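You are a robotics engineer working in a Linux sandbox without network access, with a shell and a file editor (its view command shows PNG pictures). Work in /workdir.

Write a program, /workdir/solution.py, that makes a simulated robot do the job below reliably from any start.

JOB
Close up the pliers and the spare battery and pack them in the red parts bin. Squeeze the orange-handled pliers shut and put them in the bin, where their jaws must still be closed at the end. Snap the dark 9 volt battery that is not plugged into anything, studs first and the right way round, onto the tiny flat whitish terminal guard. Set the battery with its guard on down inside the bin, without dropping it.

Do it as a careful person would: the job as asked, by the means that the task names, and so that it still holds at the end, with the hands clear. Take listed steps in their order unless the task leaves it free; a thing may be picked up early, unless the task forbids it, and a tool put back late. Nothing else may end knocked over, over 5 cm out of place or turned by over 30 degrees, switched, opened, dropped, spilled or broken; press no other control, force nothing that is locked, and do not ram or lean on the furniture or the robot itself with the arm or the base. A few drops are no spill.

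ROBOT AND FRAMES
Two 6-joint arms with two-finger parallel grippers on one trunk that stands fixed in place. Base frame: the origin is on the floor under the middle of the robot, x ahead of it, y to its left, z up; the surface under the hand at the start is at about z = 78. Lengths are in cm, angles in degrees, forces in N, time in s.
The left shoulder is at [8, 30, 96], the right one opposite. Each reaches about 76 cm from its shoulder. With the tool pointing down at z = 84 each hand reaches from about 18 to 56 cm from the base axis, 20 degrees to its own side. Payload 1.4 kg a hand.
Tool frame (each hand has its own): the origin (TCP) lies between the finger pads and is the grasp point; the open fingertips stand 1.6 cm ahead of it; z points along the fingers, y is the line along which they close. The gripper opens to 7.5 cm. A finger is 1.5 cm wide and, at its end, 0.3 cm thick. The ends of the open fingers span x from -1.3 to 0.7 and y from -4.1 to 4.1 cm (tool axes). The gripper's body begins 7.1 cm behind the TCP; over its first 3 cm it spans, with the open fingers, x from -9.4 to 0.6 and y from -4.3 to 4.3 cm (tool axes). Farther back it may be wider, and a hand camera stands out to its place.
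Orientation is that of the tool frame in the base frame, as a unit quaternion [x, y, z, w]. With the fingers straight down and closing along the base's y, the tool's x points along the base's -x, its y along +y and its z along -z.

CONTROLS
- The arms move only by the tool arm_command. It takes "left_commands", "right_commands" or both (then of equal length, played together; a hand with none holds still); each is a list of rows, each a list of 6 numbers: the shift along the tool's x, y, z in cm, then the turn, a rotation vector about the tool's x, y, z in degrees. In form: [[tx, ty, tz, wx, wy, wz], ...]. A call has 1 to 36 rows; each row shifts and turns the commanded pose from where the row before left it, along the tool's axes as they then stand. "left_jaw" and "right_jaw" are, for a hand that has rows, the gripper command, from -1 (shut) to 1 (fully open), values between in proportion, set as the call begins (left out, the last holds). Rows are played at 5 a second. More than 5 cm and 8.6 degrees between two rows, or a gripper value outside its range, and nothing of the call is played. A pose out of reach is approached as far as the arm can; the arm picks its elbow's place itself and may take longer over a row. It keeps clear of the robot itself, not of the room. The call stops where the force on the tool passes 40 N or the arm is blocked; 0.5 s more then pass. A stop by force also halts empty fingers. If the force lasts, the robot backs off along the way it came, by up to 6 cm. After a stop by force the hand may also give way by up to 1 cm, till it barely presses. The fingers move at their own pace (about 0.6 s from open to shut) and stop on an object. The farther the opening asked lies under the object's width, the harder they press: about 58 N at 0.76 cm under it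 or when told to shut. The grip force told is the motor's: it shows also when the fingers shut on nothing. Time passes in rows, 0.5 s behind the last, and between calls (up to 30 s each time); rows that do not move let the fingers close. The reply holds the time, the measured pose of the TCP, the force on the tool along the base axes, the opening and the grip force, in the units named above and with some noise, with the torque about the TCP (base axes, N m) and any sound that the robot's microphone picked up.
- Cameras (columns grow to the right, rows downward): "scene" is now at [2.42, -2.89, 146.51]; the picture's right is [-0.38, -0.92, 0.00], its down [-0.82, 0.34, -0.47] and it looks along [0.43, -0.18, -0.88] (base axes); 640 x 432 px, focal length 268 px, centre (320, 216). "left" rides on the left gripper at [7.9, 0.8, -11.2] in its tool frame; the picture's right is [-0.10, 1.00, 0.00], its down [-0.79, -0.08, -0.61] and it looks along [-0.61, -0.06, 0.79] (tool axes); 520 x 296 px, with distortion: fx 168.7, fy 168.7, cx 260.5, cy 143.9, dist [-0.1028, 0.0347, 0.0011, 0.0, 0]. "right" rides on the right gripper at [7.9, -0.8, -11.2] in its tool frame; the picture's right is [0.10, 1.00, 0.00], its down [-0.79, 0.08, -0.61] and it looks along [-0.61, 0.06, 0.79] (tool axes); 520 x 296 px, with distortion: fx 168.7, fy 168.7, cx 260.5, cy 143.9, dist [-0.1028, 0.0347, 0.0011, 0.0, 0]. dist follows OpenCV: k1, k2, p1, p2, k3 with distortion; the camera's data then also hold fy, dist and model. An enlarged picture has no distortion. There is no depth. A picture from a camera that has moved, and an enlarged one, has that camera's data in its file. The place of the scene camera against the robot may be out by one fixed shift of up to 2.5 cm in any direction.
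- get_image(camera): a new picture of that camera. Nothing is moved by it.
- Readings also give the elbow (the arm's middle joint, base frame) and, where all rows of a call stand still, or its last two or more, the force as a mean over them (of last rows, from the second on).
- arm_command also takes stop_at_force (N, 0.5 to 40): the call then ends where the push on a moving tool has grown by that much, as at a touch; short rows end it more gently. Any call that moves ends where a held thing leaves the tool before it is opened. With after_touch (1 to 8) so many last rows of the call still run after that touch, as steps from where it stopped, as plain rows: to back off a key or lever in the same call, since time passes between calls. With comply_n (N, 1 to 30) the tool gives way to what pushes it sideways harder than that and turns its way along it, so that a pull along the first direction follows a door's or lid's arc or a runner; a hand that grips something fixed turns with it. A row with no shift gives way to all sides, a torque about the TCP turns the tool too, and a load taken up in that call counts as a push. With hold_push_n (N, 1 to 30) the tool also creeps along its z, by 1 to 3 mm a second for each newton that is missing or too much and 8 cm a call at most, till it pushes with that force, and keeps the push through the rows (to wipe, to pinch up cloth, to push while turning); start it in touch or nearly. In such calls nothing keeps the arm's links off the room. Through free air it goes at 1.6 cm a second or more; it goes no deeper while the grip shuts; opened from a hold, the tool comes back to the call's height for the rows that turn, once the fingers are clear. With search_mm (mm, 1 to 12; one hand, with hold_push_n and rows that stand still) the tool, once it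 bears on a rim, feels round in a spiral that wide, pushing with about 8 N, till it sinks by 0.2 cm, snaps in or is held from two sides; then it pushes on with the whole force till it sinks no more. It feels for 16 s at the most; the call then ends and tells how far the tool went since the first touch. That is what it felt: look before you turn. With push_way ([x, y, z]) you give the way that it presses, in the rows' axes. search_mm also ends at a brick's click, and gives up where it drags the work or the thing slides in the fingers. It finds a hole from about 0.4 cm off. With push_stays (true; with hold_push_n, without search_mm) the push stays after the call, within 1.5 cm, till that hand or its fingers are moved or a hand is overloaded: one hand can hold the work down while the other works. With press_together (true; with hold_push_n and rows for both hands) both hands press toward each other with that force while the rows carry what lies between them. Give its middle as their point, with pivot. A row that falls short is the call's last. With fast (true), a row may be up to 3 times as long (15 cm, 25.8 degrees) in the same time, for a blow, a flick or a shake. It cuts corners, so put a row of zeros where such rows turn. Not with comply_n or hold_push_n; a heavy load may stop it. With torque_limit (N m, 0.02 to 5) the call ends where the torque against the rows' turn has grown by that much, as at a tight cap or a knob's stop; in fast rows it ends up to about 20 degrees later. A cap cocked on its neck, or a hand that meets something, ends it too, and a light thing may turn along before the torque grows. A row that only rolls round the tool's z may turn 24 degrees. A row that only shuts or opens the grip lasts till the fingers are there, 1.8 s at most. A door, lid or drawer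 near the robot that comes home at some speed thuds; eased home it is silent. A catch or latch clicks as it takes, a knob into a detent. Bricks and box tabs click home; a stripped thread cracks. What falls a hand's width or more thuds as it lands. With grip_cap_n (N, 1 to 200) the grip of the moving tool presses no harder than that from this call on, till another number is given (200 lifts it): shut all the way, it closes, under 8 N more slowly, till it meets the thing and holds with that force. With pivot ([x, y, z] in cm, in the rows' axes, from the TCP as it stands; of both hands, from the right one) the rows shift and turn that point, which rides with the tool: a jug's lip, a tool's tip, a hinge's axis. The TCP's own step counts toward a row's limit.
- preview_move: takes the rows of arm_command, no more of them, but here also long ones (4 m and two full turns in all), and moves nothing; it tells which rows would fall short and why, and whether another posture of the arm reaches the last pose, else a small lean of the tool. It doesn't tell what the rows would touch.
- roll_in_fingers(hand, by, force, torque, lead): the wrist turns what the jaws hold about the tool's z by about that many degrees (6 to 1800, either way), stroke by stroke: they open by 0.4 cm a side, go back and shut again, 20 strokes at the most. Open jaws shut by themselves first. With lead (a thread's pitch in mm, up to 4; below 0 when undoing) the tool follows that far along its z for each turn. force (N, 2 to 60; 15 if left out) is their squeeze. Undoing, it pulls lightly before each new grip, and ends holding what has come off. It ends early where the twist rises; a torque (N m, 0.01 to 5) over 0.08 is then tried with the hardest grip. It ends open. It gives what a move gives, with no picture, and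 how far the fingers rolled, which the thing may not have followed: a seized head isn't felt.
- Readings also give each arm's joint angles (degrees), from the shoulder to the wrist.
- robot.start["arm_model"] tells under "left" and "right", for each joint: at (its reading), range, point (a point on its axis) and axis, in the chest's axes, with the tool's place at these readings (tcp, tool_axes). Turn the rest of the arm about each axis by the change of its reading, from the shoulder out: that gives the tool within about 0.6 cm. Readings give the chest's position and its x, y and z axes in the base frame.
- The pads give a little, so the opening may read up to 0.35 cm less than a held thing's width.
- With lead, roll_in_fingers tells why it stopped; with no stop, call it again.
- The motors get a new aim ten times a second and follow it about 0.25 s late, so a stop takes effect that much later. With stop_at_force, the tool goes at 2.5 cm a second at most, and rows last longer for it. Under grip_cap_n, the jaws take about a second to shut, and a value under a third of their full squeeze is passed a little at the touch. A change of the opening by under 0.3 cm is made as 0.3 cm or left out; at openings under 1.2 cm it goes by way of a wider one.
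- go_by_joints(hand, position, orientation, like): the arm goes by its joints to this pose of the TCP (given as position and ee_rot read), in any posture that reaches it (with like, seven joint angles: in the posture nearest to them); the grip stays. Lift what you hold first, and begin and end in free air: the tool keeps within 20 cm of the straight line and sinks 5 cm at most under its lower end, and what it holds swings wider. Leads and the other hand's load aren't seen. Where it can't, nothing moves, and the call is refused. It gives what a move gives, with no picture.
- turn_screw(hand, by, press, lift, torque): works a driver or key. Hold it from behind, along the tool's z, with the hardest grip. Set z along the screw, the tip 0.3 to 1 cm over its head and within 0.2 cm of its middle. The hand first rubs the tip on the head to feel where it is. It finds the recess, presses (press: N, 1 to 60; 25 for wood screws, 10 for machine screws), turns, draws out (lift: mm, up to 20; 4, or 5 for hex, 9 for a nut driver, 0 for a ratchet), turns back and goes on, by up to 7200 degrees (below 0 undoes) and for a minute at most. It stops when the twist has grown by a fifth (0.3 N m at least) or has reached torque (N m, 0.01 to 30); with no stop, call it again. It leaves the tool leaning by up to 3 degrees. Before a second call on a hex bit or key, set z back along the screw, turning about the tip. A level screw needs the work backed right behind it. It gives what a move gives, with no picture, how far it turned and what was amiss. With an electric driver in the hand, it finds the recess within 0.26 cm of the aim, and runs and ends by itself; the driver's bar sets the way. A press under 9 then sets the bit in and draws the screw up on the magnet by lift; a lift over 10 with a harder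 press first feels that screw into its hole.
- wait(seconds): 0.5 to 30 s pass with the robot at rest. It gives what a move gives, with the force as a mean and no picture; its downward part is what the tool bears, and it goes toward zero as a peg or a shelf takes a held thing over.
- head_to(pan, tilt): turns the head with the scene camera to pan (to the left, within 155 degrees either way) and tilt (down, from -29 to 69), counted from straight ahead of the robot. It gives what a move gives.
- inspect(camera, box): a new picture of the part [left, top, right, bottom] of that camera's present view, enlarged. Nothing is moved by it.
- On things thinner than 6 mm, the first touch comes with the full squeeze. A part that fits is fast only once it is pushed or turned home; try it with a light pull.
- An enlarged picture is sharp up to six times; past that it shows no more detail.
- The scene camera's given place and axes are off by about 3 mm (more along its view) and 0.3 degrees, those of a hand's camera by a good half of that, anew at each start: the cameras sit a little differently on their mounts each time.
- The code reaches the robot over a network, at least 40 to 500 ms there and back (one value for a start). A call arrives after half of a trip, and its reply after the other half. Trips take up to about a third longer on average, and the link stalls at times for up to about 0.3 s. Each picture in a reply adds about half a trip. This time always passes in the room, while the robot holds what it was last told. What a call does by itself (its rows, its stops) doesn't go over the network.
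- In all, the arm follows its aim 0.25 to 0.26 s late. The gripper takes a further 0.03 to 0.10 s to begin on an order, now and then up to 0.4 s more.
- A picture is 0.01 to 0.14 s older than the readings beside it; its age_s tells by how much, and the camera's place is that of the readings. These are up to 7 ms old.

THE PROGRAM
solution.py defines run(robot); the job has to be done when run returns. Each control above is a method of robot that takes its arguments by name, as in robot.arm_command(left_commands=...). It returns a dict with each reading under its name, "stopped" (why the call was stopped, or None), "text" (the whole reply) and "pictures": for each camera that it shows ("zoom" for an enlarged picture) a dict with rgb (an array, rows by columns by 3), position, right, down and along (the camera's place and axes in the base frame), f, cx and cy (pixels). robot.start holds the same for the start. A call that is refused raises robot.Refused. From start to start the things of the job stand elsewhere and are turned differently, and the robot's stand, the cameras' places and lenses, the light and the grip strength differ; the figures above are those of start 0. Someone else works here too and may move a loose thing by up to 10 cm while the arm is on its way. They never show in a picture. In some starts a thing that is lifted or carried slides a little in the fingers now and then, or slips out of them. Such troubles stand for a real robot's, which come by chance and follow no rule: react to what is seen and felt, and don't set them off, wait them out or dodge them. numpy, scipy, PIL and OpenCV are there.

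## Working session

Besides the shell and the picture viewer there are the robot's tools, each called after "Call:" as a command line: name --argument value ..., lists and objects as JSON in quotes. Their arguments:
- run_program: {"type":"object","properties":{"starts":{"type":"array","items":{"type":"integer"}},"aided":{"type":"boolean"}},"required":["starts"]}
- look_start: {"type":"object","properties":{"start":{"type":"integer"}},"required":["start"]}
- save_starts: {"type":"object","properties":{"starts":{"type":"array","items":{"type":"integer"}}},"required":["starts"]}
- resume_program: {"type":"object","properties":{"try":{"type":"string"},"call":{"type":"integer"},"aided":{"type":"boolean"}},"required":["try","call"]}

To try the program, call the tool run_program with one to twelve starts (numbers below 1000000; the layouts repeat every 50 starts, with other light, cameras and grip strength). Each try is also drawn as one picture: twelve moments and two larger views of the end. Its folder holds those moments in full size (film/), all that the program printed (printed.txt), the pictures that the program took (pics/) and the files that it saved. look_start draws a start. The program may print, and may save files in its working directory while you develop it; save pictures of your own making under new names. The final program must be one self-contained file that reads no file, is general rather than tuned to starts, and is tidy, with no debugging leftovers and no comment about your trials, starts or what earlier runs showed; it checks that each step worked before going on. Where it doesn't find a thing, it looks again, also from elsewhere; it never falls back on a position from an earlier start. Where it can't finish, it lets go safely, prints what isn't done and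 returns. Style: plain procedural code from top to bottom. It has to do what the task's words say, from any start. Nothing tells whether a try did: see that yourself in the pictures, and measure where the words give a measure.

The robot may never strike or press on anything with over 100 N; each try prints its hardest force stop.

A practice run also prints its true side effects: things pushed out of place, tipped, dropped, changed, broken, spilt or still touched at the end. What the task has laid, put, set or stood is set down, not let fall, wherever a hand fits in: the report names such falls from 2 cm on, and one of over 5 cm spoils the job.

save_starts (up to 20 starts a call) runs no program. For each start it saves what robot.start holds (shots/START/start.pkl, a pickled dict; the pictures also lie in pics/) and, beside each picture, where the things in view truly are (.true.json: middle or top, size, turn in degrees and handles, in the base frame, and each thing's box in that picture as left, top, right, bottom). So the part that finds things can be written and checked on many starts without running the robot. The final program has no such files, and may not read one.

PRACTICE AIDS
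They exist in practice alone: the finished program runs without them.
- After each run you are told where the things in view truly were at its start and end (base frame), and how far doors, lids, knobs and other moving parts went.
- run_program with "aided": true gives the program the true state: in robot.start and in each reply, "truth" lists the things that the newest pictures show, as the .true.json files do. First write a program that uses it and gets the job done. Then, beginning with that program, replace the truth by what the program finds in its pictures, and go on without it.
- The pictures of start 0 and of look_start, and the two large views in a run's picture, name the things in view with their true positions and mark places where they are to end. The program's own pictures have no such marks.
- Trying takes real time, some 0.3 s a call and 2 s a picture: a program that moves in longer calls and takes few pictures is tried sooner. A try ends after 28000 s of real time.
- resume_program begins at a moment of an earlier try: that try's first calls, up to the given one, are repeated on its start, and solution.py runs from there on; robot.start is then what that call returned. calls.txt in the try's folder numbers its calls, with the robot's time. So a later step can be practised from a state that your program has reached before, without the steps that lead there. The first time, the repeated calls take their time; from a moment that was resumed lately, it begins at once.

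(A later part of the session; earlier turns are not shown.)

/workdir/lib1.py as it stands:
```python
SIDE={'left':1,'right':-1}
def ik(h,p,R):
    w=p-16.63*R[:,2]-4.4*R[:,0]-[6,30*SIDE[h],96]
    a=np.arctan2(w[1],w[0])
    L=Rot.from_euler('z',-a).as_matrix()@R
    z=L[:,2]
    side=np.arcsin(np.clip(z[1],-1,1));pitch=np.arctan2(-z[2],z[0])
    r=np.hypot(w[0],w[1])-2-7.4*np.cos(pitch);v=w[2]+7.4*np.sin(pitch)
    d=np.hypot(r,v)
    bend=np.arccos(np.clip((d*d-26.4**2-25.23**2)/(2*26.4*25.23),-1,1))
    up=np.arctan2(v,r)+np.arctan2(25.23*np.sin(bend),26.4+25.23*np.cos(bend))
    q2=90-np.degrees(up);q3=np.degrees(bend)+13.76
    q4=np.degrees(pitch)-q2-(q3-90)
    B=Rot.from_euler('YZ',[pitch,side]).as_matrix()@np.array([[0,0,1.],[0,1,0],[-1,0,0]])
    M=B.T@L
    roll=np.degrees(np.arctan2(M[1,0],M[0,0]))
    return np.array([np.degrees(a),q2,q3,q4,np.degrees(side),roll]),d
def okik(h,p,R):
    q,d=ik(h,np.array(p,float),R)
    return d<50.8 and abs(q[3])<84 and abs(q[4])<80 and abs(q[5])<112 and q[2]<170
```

```bash
cd /workdir && ls && cat src/a_shapes.py
```

```text
e1.py
e2.py
e3.py
e4.py
e5.py
e6.py
err.pkl
fitbin0.py
kin.py
lib0.py
lib1.py
lib2.py
mont.py
p.py
pics
runs
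shots
show.py
solution.py
src
start0
t1.py
t2.py
t3.py
tab.py
top.py
v
vis.py
"""Squeezes the pliers shut and packs them in the red bin, snaps the spare battery onto its guard and packs it too.

Poses are 4 x 4 matrices in cm. The things are found by fitting their outlines to the pictures. The hands do not lie
quite where their readings say, so before each close move a hand's camera is used to set its readings right.
"""
import itertools

import cv2
import numpy as np
from scipy.spatial import ConvexHull
from scipy.spatial.transform import Rotation

TABLE = 78.0
FULL_GAP = 7.5
SIDE = {"left": 1, "right": -1}

link = {}       # the robot and its newest readings
error = {}      # for each hand: the shift and turn from its reading to where it is seen to be
things = {}     # for each thing: its pose
state = {}      # what else is known of the things


class Trouble(Exception):
    """A step did not work."""


# ---------------------------------------------------------------- poses

def turn(axes, degrees):
    return Rotation.from_euler(axes, degrees, degrees=True).as_matrix()


def frame(place=(0, 0, 0), axes=np.eye(3)):
    place, axes = np.asarray(place, float), np.asarray(axes)
    pose = np.zeros(np.broadcast_shapes(place.shape[:-1], axes.shape[:-2]) + (4, 4))
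    pose[..., :3, :3], pose[..., :3, 3], pose[..., 3, 3] = axes, place, 1
    return pose


def apply(pose, points):
    points = np.asarray(points, float)
    if points.ndim == 1:
        return pose[..., :3, :3] @ points + pose[..., :3, 3]
    return points @ np.swapaxes(pose[..., :3, :3], -1, -2) + pose[..., None, :3, 3]


def inverse(pose):
    return np.linalg.inv(pose)


def moved(pose, shift):
    return frame(pose[..., :3, 3] + shift, pose[..., :3, :3])


def rotation_vector(axes):
    return Rotation.from_matrix(axes).as_rotvec(degrees=True)


def rotation(vector):
    return Rotation.from_rotvec(vector, degrees=True).as_matrix()


def pointing(yaw, pitch=0.0):
    """Tool axes with the fingers down, the hand's camera looking toward yaw, the fingers swung that way by pitch."""
    return turn("z", yaw) @ np.diag([-1.0, 1, -1]) @ turn("y", -pitch)


# ---------------------------------------------------------------- shapes

GREY, RED, GRIP, LIGHT = range(4)       # the colour cue that sets a part off from its surroundings
CIRCLE = [(np.cos(a), np.sin(a)) for a in np.arange(16) * np.pi / 8]
BIN_FLOOR = 0.4
GUARD_TOP = 0.4
STUD_PITCH = 0.635
PLIERS_OPEN = 30.0


def block(xs, ys, zs):
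    return np.array(list(itertools.product(xs, ys, zs)), float)


def rounded_block(xs, ys, zs, radius):
    corners = block(xs, ys, zs)
    signs = np.sign(corners - corners.mean(0))
    ways = block((0, 1), (0, 1), (0, 1))[1:]
    ways /= np.linalg.norm(ways, axis=1)[:, None]
    return (corners[:, None] + signs[:, None] * (ways - 1) * radius).reshape(-1, 3)


def disc(x, y, radius, zs):
    return np.array([(x + radius * c, y + radius * s, z) for c, s in CIRCLE for z in zs])


def pliers_shape(opening):
    """Origin under the pivot, x toward the jaws."""
    sections = [(-0.6, 1.5, 0.8, 0.55), (-1.4, 1.85, 1.3, 0.85), (-2.5, 1.9, 1.45, 0.9), (-4, 2.25, 1.1, 0.85),
                (-6.5, 2.65, 1.15, 0.85), (-10, 3.0, 1.15, 0.85), (-12.5, 2.75, 1.0, 0.8), (-13.9, 2.4, 0.6, 0.55),
                (-14.35, 2.35, 0.1, 0.1)]
    jaw = [(0.5, -1.55), (2, -1.45), (4, -1.1), (5.95, -0.5), (5.95, 0), (0.5, 0)]
    rings = [[(x, y + wide * c, 0.9 + high * s) for c, s in CIRCLE] for x, y, wide, high in sections]
    half = [(np.array(a + b), GRIP) for a, b in zip(rings, rings[1:])]
    half.append((np.array([(x, y, z) for x, y in jaw for z in (0.45, 1.35)]), GREY))
    half.append((block((-1.2, 0.2), (0, 1.6), (0.6, 1.2)), None))
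    parts = [(disc(0, 0, 1.2, (0.3, 1.5)), None)]
    for side in (1, -1):
        parts += [((corners * [1, side, 1]) @ turn("z", -side * opening / 2).T, cue) for corners, cue in half]
    return parts


def bin_shape():
    """Origin under the middle, the low front wall toward -y."""
    parts = []
    for xs, ys, height in (((-1, -0.96), (-1, 1), 12.5), ((0.96, 1), (-1, 1), 12.5), ((-1, 1), (0.96, 1), 12.5),
                           ((-1, 1), (-1, -0.97), 6.15), ((-1, 1), (-1, 1), BIN_FLOOR)):
        corners = block(xs, ys, (0, height))
        corners[:, :2] *= [7.0, 11.3] + corners[:, 2:] * [0.036, 0.036]
        parts.append((corners, RED))
    return parts


BIN = bin_shape()
GUARD = [(rounded_block((-1.5, 1.5), (-1, 1), (0, GUARD_TOP), 0.04), GREY)]       # its ring toward +x
BATTERY = [(rounded_block((-1.3, 1.3), (-0.85, 0.85), (0.25, 4.65), 0.1), GREY)]     # studs at z = 0, the small one toward +x


def hand_shape(gap):
    """Convex pieces of the gripper in the tool frame, the fingertips first."""
    tip = block((-0.8, 0.6), (0, 0.3), (1.6,))
    middle = np.array([(0.7, 0, -1.5), (-3.4, 0, -1.5), (-3.4, 0.6, -1.5), (0.7, 0.9, -1.5)])
    root = block((-9.5, 0.8), (0, 2.3), (-5.3, -7.1))
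    pieces = [(np.vstack(pair) + [0, gap / 2, 0]) * [1, side, 1] for pair in ((tip, middle), (middle, root)) for side in (1, -1)]
    return pieces + [block((-9.6, 0.8), (-4.3, 4.3), (-8.5, -5.8)), block((-9.4, -7), (-1.5, 1.5), (-11.3, -8.5)),
                     disc(-4.4, 0, 3, (-8.5, -21))[np.arange(32) % 4 < 2]]


def camera_shape(hand):
    cube = block((-1.1, 1.1), (-1.1, 1.1), (-1.1, 1.1)) @ turn("y", -38).T + [8.7, 0.85 * SIDE[hand], -12.0]
    stalk = np.vstack([block((x,), (y - 0.4, y + 0.4), (-12.3, -11.4)) for x, y in ((-1.5, 0), (7.5, 0.8 * SIDE[hand]))])
    return [cube, stalk]


def cloud(pieces, spacing=1.0):
    """Points spread over convex pieces, with all their outermost corners."""
    points = []
    for corners in pieces:
        corners = corners[ConvexHull(corners).vertices]
        lines = [np.linspace(a, b, int(np.linalg.norm(a - b) / spacing) + 2)
                 for a, b in corners[np.array(list(edges(corners)))]]
        points += [corners] + lines
    points = np.vstack(points)
    return points[np.unique(np.round(points / spacing * 2), axis=0, return_index=True)[1]]


def edges(corners):
    hull = ConvexHull(corners)
    found = set()
    for k, face in enumerate(hull.simplices):
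        for i, other in enumerate(hull.neighbors[k]):
            if hull.equations[k, :3] @ hull.equations[other, :3] < 0.999:
                found.add(tuple(sorted(np.delete(face, i))))
    return sorted(found)
```

```bash
cd /workdir && cat src/b_plan.py && cat t3.py
```

```text
# ---------------------------------------------------------------- the arms

UPPER_ARM, FOREARM, ELBOW_STRAIGHT, WRIST, HAND, OFFSET = 26.4, 25.23, 13.76, 7.4, 16.63, 4.4
LEVEL_TOOL = np.array([[0, 0, 1.0], [0, 1, 0], [-1, 0, 0]])


def shoulder(hand):
    return np.array([6.0, 30 * SIDE[hand], 96])


def as_seen(hand, pose):
    shift, axes = error[hand]
    return frame(pose[..., :3, 3] + shift, axes @ pose[..., :3, :3])


def as_read(hand, pose):
    shift, axes = error[hand]
    return frame(pose[..., :3, 3] - shift, axes.T @ pose[..., :3, :3])


def joints(hand, poses):
    """The six joint angles for tool poses, and how many degrees they keep from the arm's limits."""
    poses = as_read(hand, poses.reshape(-1, 4, 4))
    wrist = apply(poses, (-OFFSET, 0, -HAND)) - shoulder(hand)
    swing = np.degrees(np.arctan2(wrist[:, 1], wrist[:, 0]))
    axes = turn("z", -swing[:, None]) @ poses[:, :3, :3]
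    dip, slant = np.arctan2(-axes[:, 2, 2], axes[:, 0, 2]), np.arcsin(np.clip(axes[:, 1, 2], -1, 1))
    out = np.hypot(wrist[:, 0], wrist[:, 1]) - 2 - WRIST * np.cos(dip)
    up = wrist[:, 2] + WRIST * np.sin(dip)
    span = np.hypot(out, up)
    bend = np.arccos(np.clip((span ** 2 - UPPER_ARM ** 2 - FOREARM ** 2) / (2 * UPPER_ARM * FOREARM), -1, 1))
    lean = 90 - np.degrees(np.arctan2(up, out) + np.arctan2(FOREARM * np.sin(bend), UPPER_ARM + FOREARM * np.cos(bend)))
    elbow = np.degrees(bend) + ELBOW_STRAIGHT
    dip, slant = np.degrees(dip), np.degrees(slant)
    rest = np.swapaxes(turn("YZ", np.c_[dip, slant]) @ LEVEL_TOOL, 1, 2) @ axes
    q = np.c_[swing, lean, elbow, dip - lean - elbow + 90, slant, np.degrees(np.arctan2(rest[:, 1, 0], rest[:, 0, 0]))]
    slack = np.min([(UPPER_ARM + FOREARM - span) * 6, 165 - elbow, 88 - abs(q[:, 3]), 80 - abs(slant), 118 - abs(q[:, 5])], axis=0)
    return q, slack


def tool_poses(hand, q):
    """The tool poses for rows of joint angles."""
    swing, lean, elbow, flex, slant, roll = q.T
    dip = lean + elbow - 90 + flex
    falls = np.radians([lean - 90, lean + elbow - 90 - ELBOW_STRAIGHT, dip])
    lengths = np.array([UPPER_ARM, FOREARM, WRIST])
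    out, up = 2 + lengths @ np.cos(falls), -lengths @ np.sin(falls)
    wrist = shoulder(hand) + np.c_[out * np.cos(np.radians(swing)), out * np.sin(np.radians(swing)), up]
    axes = turn("ZYZ", np.c_[swing, dip, slant]) @ LEVEL_TOOL @ turn("z", roll[:, None])
    return as_seen(hand, frame(wrist + axes @ [OFFSET, 0, HAND], axes))


# ---------------------------------------------------------------- room to move

BIN_WALLS = [((-7.5, -11.75, 0), (-6.9, 11.75, 12.5)), ((6.9, -11.75, 0), (7.5, 11.75, 12.5)),
             ((-7.5, 11.0, 0), (7.5, 11.75, 12.5)), ((-7.5, 10.4, 10.5), (7.5, 11.75, 12.5)),
             ((-7.5, -11.75, 0), (7.5, -11.05, 6.2))]
clouds = {}


def shape_of(name):
    if name == "pliers":
        return pliers_shape(state["opening"])
    if name == "battery" and state["guarded"]:
        return BATTERY + [(GUARD[0][0] - [0, 0, GUARD_TOP], GREY)]
    return {"bin": BIN, "battery": BATTERY, "guard": GUARD}[name]


def points_of(name):
    key = name, state["opening"] if name == "pliers" else state["guarded"]
    if key not in clouds:
        pieces = [corners for corners, _ in shape_of(name)]
        if name == "battery":
            pieces.append(block((-1, 1), (-0.4, 0.4), (0, 0.25)))
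        clouds[key] = cloud(pieces, 2.0)
    return clouds[key]


def hand_points(hand, gap):
    key = hand, round(gap * 4) / 4
    if key not in clouds:
        clouds[key] = cloud(hand_shape(key[1]) + camera_shape(hand))
    return clouds[key]


def boxes_of(name, pose):
    """Boxes (pose, low corner, high corner) that enclose a thing."""
    if name == "bin":
        return [(pose, low, high) for low, high in BIN_WALLS]
    if name == "pliers":
        half = state["opening"] / 2
        return [(pose, (0, -1.6, 0), (6, 1.6, 1.4)), (pose @ frame(axes=turn("z", -half)), (-14.4, 0, 0), (0, 4.15, 1.8)),
                (pose @ frame(axes=turn("z", half)), (-14.4, -4.15, 0), (0, 0, 1.8))]
    return [(pose, points_of(name).min(0), points_of(name).max(0))]


def obstacles(*left_out):
    return [box for name, pose in things.items() if name not in left_out for box in boxes_of(name, pose)]


def distance(poses, points, boxes):
    """For each pose, how near the points that ride with it come to the boxes."""
    poses = poses.reshape(-1, 4, 4)
    near = np.full(len(poses), 99.0)
    points = np.vstack([points.T, np.ones(len(points))]).astype("f4")
    for pose, low, high in boxes:
        local = (inverse(moved(pose, pose[:3, :3] @ np.add(low, high) / 2)) @ poses)[:, :3].astype("f4")
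        half = (np.subtract(high, low) / 2).astype("f4")[:, None]
        for i in range(0, len(poses), 200):
            out = abs(local[i:i + 200] @ points) - half
            gaps = np.sqrt((np.maximum(out, 0) ** 2).sum(1)) + np.minimum(out.max(1), 0)
            near[i:i + 200] = np.minimum(near[i:i + 200], gaps.min(1))
    return near


def lowest(poses, points):
    return (poses[..., 2, :3] @ points.T).min(-1) + poses[..., 2, 3]


def room(hand, poses, gap, boxes):
    """How near the hand comes to the boxes, and the hand but for its fingertips to the table."""
    points = hand_points(hand, gap)
    return np.minimum(distance(poses, points, boxes), lowest(poses.reshape(-1, 4, 4), points[points[:, 2] < -3]) - TABLE)
from p import *
import json,time
np.set_printoptions(precision=1,suppress=True,linewidth=170)
for h in SIDE: error[h]=(np.zeros(3),np.eye(3))
X=frame([40,10,90],pointing(30,20));q,s=joints('left',X);print(q,s,abs(tool_poses('left',q)-X).max(),len(hand_points('left',7)))
def load(s):
    T={}
    for c in ('scene','left','right'):
        for t in json.load(open(f'shots/{s}/pics/000_{c}.true.json'))['things']: T[t['name']]=t
    fl=lambda c,y:frame([c[0],c[1],78],turn('z',y))
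    things.clear()
    for n,k in (('bin','red parts bin'),('battery','spare 9 volt battery'),('guard','battery terminal guard')): things[n]=fl(T[k]['centre'],T[k]['yaw'])
    things['pliers']=fl(T['pliers handle']['pivot'],T['orange combination pliers']['yaw']+15)
    state.update(opening=30.,guarded=False)
def grasps(point,pad,yaws,pitches,low=None):
    G=[];I=[]
    for y in yaws:
        for p in pitches:
            R=pointing(y,p);g=frame(np.array(point)-R@pad,R)
            if low is not None: g[2,3]+=low-lowest(g,hand_shape(2)[0])
            G.append(g);I.append((y,p))
    return np.array(G),np.array(I)
def best(h,P,gap,boxes,I,cap=2.5,extra=None):
    q,sl=joints(h,P);k=np.flatnonzero(sl>5)
    if not len(k):return 'unreachable'
    r=room(h,P[k],gap,boxes)
    if extra is not None:r=np.minimum(r,extra(k))
    sc=np.minimum(r,cap)-0.002*abs(I[k,1])-(0.02*abs(I[k,2]) if I.shape[1]>2 else 0);j=sc.argmax()
    return f'{r[j]:.1f} {I[k[j]]}'
if __name__=='__main__':
  for s in range(40):
    load(s);t0=time.time()
    G,I=grasps((4.2,0,.9),(-.2,0,.7),(0,180),range(-25,45,5),0)
    a=best('right',things['pliers']@G,6.5,obstacles('pliers','guard'),I)
    G,I=grasps((0,0,3.4),(0,0,.3),(90,-90),range(15,45,5))
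    b=best('left',things['battery']@G,5,obstacles('pliers','battery'),I)
    c=[best('left',moved(things['guard'],[0,0,z])@G,2.6,obstacles('pliers','battery','guard'),I) for z in (4,)]
    G,I=grasps((0,0,.2),(0,0,1.4),(0,90,180,-90),range(-20,45,5),0)
    d=best('left',things['guard']@G,5,obstacles('pliers','guard'),I)
    state['opening']=0.
    G,I=grasps((-4,0,.9),(-.2,0,.7),(0,180),range(-30,35,10),0)
    pp=points_of('pliers');Ps=[];J=[]
    for x,y,yaw,roll in itertools.product(np.arange(-2.5,2.6,.5),(0,),(90,-90),range(-35,36,5)):
        P=frame([x,y,0],turn('z',yaw)@turn('x',roll))@frame([4.2,0,-.9]);P[2,3]+=.4-lowest(P,pp);Ps.append(things['bin']@P);J.append((roll,x,yaw))
    Ps=np.array(Ps);W=boxes_of('bin',things['bin']);rp=distance(Ps,pp,W)
    P=(Ps[:,None]@G).reshape(-1,4,4);II=np.array([(*i,*j) for j in J for i in I])
    e=[best(h,P,7.25,W,II,1.2,lambda k:np.repeat(rp,len(G))[k]+.3) for h in ('right','left')]
    print(s,things['bin'][:2,3],int(things['bin'][0,0]>0),'sq',a,'bat',b,'snap',c[0],'grd',d,'BIN',*e)
```

```bash
cd /workdir && cat vis.py && cat t1.py && cat t2.py
```

```text
import numpy as np, cv2
from scipy.spatial.transform import Rotation as Rot
TABLE=78.0
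def turn(axis,deg): return Rot.from_euler(axis,deg,degrees=True).as_matrix()
def frame(p=(0,0,0),R=np.eye(3)):
    X=np.eye(4);X[:3,:3]=R;X[:3,3]=p;return X
def apply(X,pts): return np.asarray(pts)@X[:3,:3].T+X[:3,3]
def flat(x,y,yaw,z=TABLE): return frame((x,y,z),turn('z',yaw))
def block(xs,ys,zs): return np.array([(x,y,z) for x in xs for y in ys for z in zs],float)
def rounded(xs,ys,zs,r):
    dirs=np.array([(np.cos(a)*np.cos(b),np.sin(a)*np.cos(b),np.sin(b)) for a,b in [(0,0),(np.pi/4,0),(np.pi/2,0),(0,np.pi/4),(np.pi/2,np.pi/4),(np.pi/4,0.6155),(0,np.pi/2)]])
    c=block(xs,ys,zs);s=np.sign(c-c.mean(0))
    return ((c-s*r)[:,None]+s[:,None]*dirs*r).reshape(-1,3)
CIRCLE=np.exp(2j*np.pi*np.arange(16)/16)
def disc(x,y,r,zs): return np.array([(x+r*c.real,y+r*c.imag,z) for c in CIRCLE for z in zs])
WHITE,DARK,RED,BRIGHT,GRIP=range(5)
def cues(rgb):
    r,g,b=np.moveaxis(rgb.astype('f4')/255,2,0)
    return np.dstack([b,b-(r+g)/2,r-1.6*g+0.3*b,(r+g+b)/3,-g])
HANDLE=np.array([(-0.6,1.5,0.8,0.55),(-1.4,1.85,1.3,0.85),(-2.5,1.9,1.45,0.9),(-4,2.25,1.1,0.85),(-6.5,2.65,1.15,0.85),(-10,3.0,1.15,0.85),(-12.5,2.75,1.0,0.8),(-13.9,2.4,0.6,0.55),(-14.35,2.35,0.1,0.1)])
JAW=np.array([(0.5,-1.55),(2,-1.45),(4,-1.1),(5.95,-0.5),(5.95,0),(0.5,0)])
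def pliers_shape(opening,H=None,J=None):
    H=HANDLE if H is None else H;J=JAW if J is None else J
    rings=[np.array([(x,y+a*c.real,0.9+b*c.imag) for c in CIRCLE]) for x,y,a,b in H]
    half=[(np.vstack(rings[i:i+2]),GRIP) for i in range(len(rings)-1)]
    half.append((np.array([(x,y,z) for x,y in J for z in (0.45,1.35)]),DARK))
    half.append((block((-1.2,0.2),(0,1.6),(0.6,1.2)),None))
    parts=[(disc(0,0,1.2,(0.3,1.5)),None)]
    for s in (1,-1):
        parts+=[((v*[1,s,1])@turn('z',-s*opening/2).T,c) for v,c in half]
    return parts
def bin_shape():
    def wall(x,y,h):
        v=block(x,y,(0,h));k=v[:,2:]/12.5
        v[:,:2]*=np.hstack([6.95+0.5*k,11.3+0.45*k]);return (v,RED)
    return [wall((-1,-.96),(-1,1),12.5),wall((.96,1),(-1,1),12.5),wall((-1,1),(.94,1),12.5),wall((-1,1),(-1,-.97),6.15),wall((-1,1),(-1,1),0.4)]
BIN=bin_shape()
GUARD=[(rounded((-1.5,1.5),(-1,1),(0,0.4),0.04),WHITE)]
BATTERY=[(rounded((-1.3,1.3),(-.85,.85),(0.25,4.65),0.1),DARK)]
def hand_shape(gap):
    parts=[block((-9.6,0.8),(-4.3,4.3),(-8.5,-5.8)),disc(-4.4,0,3,(-8,-14))]
    for s in (1,-1):
        tip=np.array([(0.6,0,1.6),(-0.8,0,1.6),(0.6,0.3,1.6),(-0.8,0.3,1.6)])
        mid=np.array([(0.7,0,-1.5),(-3.4,0,-1.5),(0.7,0.9,-1.5),(-3.4,0.6,-1.5)])
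        base=block((0.8,-9.5),(0,2.3),(-5.3,-7.1))
        parts+=[(np.vstack(v)+[0,gap/2,0])*[1,s,1] for v in ((tip,mid),(mid,base))]
    return parts
def project(cam,pts):
    d=np.asarray(pts)-cam['position']
    w=np.maximum(d@cam['along'],0.5)
    return np.stack([cam['cx']+cam['f']*(d@cam['right'])/w,cam['cy']+cam['f']*(d@cam['down'])/w],-1)
def covered(cam,pts,uv,margin):
    hull=cv2.convexHull(project(cam,pts).astype('f4'))[:,0]
    e=np.roll(hull,-1,0)-hull
    n=np.stack([e[:,1],-e[:,0]],1)/(np.linalg.norm(e,axis=1)[:,None]+1e-9)
    return ((uv[:,None]-hull)*n).sum(2).max(1)<margin
def outline(cam,parts,X,hide=(),count=220):
    """Points of the shape's visible outline: in its own frame, their outward normals in the picture and their colour cues."""
    hulls=[]
    for v,c in parts:
        uv=project(cam,apply(X,v));i=cv2.convexHull(uv.astype('f4'),returnPoints=False)[:,0]
        hulls.append((v[np.r_[i,i[0]]],uv[np.r_[i,i[0]]]))
    H,W=cam['rgb'].shape[:2]
    step=max(2.0,min(max(np.ptp(np.vstack([h[1] for h in hulls]),axis=0)),W)*3/count)
    P,N,C=[],[],[]
    for k,((v,uv),(_,c)) in enumerate(zip(hulls,parts)):
        if c is None: continue
        e=np.diff(uv,axis=0);L=np.linalg.norm(e,axis=1)+1e-9;s=np.r_[0,np.cumsum(L)]
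        t=np.arange(step/2,s[-1],max(step,s[-1]/2000));j=np.searchsorted(s,t)-1
        p=v[j]+(v[j+1]-v[j])*((t-s[j])/L[j])[:,None];n=np.stack([e[j,1],-e[j,0]],1)/L[j,None]
        u=project(cam,apply(X,p))
        ok=(u>3).all(1)&(u<[W-4,H-4]).all(1)
        for m,(w,_) in enumerate(parts):
            if m!=k and parts[m][1]!=BRIGHT and c!=BRIGHT: ok&=~covered(cam,apply(X,w),u+n*1.5,0)
        for w in hide: ok&=~covered(cam,w,u,cam['f']*0.012)
        P.append(p[ok]);N.append(n[ok]);C.append(np.full(ok.sum(),c))
    return np.vstack(P),np.vstack(N),np.concatenate(C)
def slopes(cam,blur):
    key=('slopes',blur)
    if key not in cam:
        im=cv2.GaussianBlur(cues(cam['rgb']),(0,0),blur)
        cam[key]=[cv2.Sobel(im,-1,a,1-a,ksize=1)*(-1.25*blur) for a in (1,0)]
    return cam[key]
def edge_strength(cam,blur,uv,N,C):
    """Step of each point's cue from inside to outside, at the picture places uv (points x trials x 2)."""
    gx,gy=slopes(cam,blur)
    out=np.zeros(uv.shape[:2],'f4');m=uv.astype('f4')
    for c in np.unique(C):
        k=C==c
        out[k]=sum(cv2.remap(np.ascontiguousarray(g[...,c]),m[k],None,cv2.INTER_LINEAR)*N[k,a,None] for a,g in enumerate((gx,gy)))
    return out
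def on_plane(cam,uv,z):
    d=cam['along']+cam['right']*(uv[0]-cam['cx'])/cam['f']+cam['down']*(uv[1]-cam['cy'])/cam['f']
    return cam['position']+d*(z-cam['position'][2])/d[2]
def nudge(X,pivot,d):
    R=Rot.from_rotvec(d[3:],degrees=True).as_matrix()
    return X@frame(pivot+d[:3]-R@pivot,R)
def search(cam,parts,X,reach,yaws=(0,),hide=()):
    """Slides and turns the outline over the picture and returns the pose at which it fits best."""
    mid=np.vstack([v for v,_ in parts]).mean(0)
    scale=cam['f']/np.linalg.norm(apply(X,mid)-cam['position'])
    step=max(1.5,reach*scale/24);blur=float(np.clip(round(step),2,6))
    g=np.arange(-24,25)*step;g=g[abs(g)<=reach*scale+1]
    shifts=np.stack(np.meshgrid(g,g),-1).reshape(-1,2)
    best=(-1e9,X)
    for yaw in yaws:
        Y=nudge(X,mid,np.array([0,0,0,0,0,yaw],float))
        P,N,C=outline(cam,parts,Y,hide,90)
        if len(P)<10: continue
        s=np.clip(edge_strength(cam,blur,project(cam,apply(Y,P))[:,None]+shifts,N,C),-0.03,0.15).mean(0)
        if s.max()>best[0]:
            c=apply(Y,mid);Y=Y.copy()
            d=project(cam,c)+shifts[s.argmax()]
            Y[:3,3]+=on_plane(cam,d,c[2])-c
            best=(s.max(),Y)
    return best[1]
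def fit(cam,parts,X,sigma,reach=0.5,hide=(),prior=None):
    """Pulls the outline onto the picture's edges. sigma: how far the pose may be from the prior, in its own axes (cm, degrees).
    Returns the pose and the share of the outline that lies on an edge."""
    prior=X if prior is None else prior
    mid=np.vstack([v for v,_ in parts]).mean(0)
    scale=cam['f']/np.linalg.norm(apply(X,mid)-cam['position'])
    sigma=np.array(sigma,float)
    for span in np.geomspace(max(reach*scale,4),3,9):
        P,N,C=outline(cam,parts,X,hide)
        if len(P)<15: return X,0.0
        uv=project(cam,apply(X,P))
        t=np.linspace(-span,span,41)
        s=edge_strength(cam,1.2 if span<10 else 2.0,uv[:,None]+N[:,None]*t[:,None],N,C)
        j=np.clip((s*(1-0.4*(t/span)**2)).argmax(1),1,39)
        i=np.arange(len(P));peak=s[i,j]
        lobe=np.clip(s-0.6*peak[:,None],0,None)*(abs(t-t[j,None])<3)
        off=(lobe@t)/(lobe.sum(1)+1e-9)
        trust=np.clip(peak/0.1,0,1)**2
        J=np.stack([((project(cam,apply(nudge(X,mid,d*0.01),P))-uv)*N).sum(1)/0.01 for d in np.eye(6)],1)
        D=np.linalg.inv(prior)@X
        away=np.r_[apply(D,mid)-mid,Rot.from_matrix(D[:3,:3]).as_rotvec(degrees=True)]
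        d=np.zeros(6);tol=max(0.7,span/5)
        for _ in range(6):
            w=trust/(1+((off-J@d)/tol)**2)**2/tol**2*(40/len(P))
            d=np.linalg.solve(J.T@(J*w[:,None])+np.diag(sigma**-2),J.T@(w*off)-away/sigma**2)
        X=nudge(X,mid,d)
    fit.rms=np.sqrt(np.average((off-J@d)**2,weights=w+1e-12));fit.n=len(P)
    return X,float(np.mean((abs(off-J@d)<1.5)&(peak>0.04)))
def draw(im,cam,parts,X,hide=(),col=(0,255,0),k=1):
    P,N,C=outline(cam,parts,X,hide)
    for u in project(cam,apply(X,P)): cv2.circle(im,(int(round((u[0]+.5)*k-.5)),int(round((u[1]+.5)*k-.5))),1,col,-1)
import pickle,time
from vis import *
np.set_printoptions(precision=2,suppress=True,linewidth=170)
D=pickle.load(open('runs/010_start12/data.pkl','rb'))
ims=[]
def tp(t): return flat(t['centre'][0],t['centre'][1],t['yaw'],t['centre'][2]-t['size'][2]/2)
def desc(X,h): return apply(X,[0,0,h]),Rot.from_matrix(X[:3,:3]).as_euler('zyx',degrees=True)
for n in ('b0','b1','b2','g0','g83','g81'):
    c,S=D[n];T=S['T'];tool=frame(S['left_position'],Rot.from_quat(S['left_ee_rot']).as_matrix())
    hide=[apply(tool,v) for v in hand_shape(S['left_finger_gap'])]
    im=c['rgb'].copy();t0=time.time()
    X0=tp(T['spare 9 volt battery']);X=search(c,BATTERY,X0,2,(-5,0,5),hide if n<'b2' else ())
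    B,q=fit(c,BATTERY,X,[2,2,1,4,4,8],hide=hide,prior=X0)
    draw(im,c,BATTERY,B,hide)
    print(n,'bat',*desc(B,2.33),round(q,2),round(fit.rms,2),'in tool',*desc(np.linalg.inv(tool)@B,2.33)[:1],T['spare 9 volt battery']['centre'],round(time.time()-t0,2))
    if n[0]=='g':
        hide.append(apply(B,BATTERY[0][0]))
        X0=tp(T['battery terminal guard']);X=search(c,GUARD,X0,2,(-5,0,5))
        G,q=fit(c,GUARD,X,[2,2,1,4,4,8],hide=hide,prior=X0);draw(im,c,GUARD,G,hide,(255,0,0))
        print('   guard',*desc(G,.3),round(q,2),round(fit.rms,2),'rel',*desc(np.linalg.inv(G)@B,2.33),'true',apply(np.linalg.inv(X0),T['spare 9 volt battery']['centre']))
    for w in hide: cv2.polylines(im,[cv2.convexHull(project(c,w).astype('i4'))],True,(0,0,255))
    ims.append(im)
cv2.imwrite('v/a.png',np.vstack([np.hstack(ims[:3]),np.hstack(ims[3:])])[...,::-1])
import pickle,time,sys
from vis import *
import lib0
exec(open('lib1.py').read())
np.set_printoptions(precision=1,suppress=True,linewidth=170)
def tp(t): return flat(t['centre'][0],t['centre'][1],t['yaw'])
out=[]
for r in sys.argv[1:]:
  D=pickle.load(open(f'runs/{r}/data.pkl','rb'));T=D['T']
  pv=T['pliers handle']['pivot']
  W=[(apply(X,v),c) for X,sh in ((flat(pv[0],pv[1],T[lib0.PL]['yaw']+15),pliers_shape(30)),(tp(T[lib0.BIN]),BIN),(tp(T[lib0.GUARD]),GUARD),(tp(T[lib0.BAT]),BATTERY)) for v,c in sh]
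  ims=[]
  for L in D['looks']:
    h=L['h'];c=L['cam'];S=L['S'];tool=frame(S[h+'_position'],Rot.from_quat(S[h+'_ee_rot']).as_matrix())
    hide=[apply(tool,v) for v in hand_shape(S[h+'_finger_gap'])]
    best=None
    rng=np.random.default_rng(0)
    for k in range(10):
        X=nudge(np.eye(4),tool[:3,3],np.r_[0,0,0,rng.normal(0,3,3)])
        X,q=fit(c,W,X,[3,3,2,5,5,5],2.5,hide,np.eye(4))
        X,q=fit(c,W,X,[3,3,2,5,5,5],0.7,hide,np.eye(4))
        if best is None or q>best[0]:best=(q,X,fit.rms,fit.n)
        if q>0.85:break
    q,X=best[:2]
    true=np.linalg.inv(X)@tool
    q0=ik(h,tool[:3,3],tool[:3,:3])[0];q1=ik(h,true[:3,3],true[:3,:3])[0]
    print(h[0],f'{q:.2f}',best[3],'q',q0.round(),'dp',true[:3,3]-tool[:3,3],'dR',Rot.from_matrix(true[:3,:3]@tool[:3,:3].T).as_rotvec(degrees=True),'dq',q1-q0)
    out.append((r,h,q,tool,true))
    im=c['rgb'].copy();draw(im,c,W,X,hide);ims.append(im)
cv2.imwrite('v/a.png',np.vstack([np.hstack(ims[i:i+3]) for i in (0,12)])[...,::-1])
pickle.dump(out,open('err.pkl','wb'))
```

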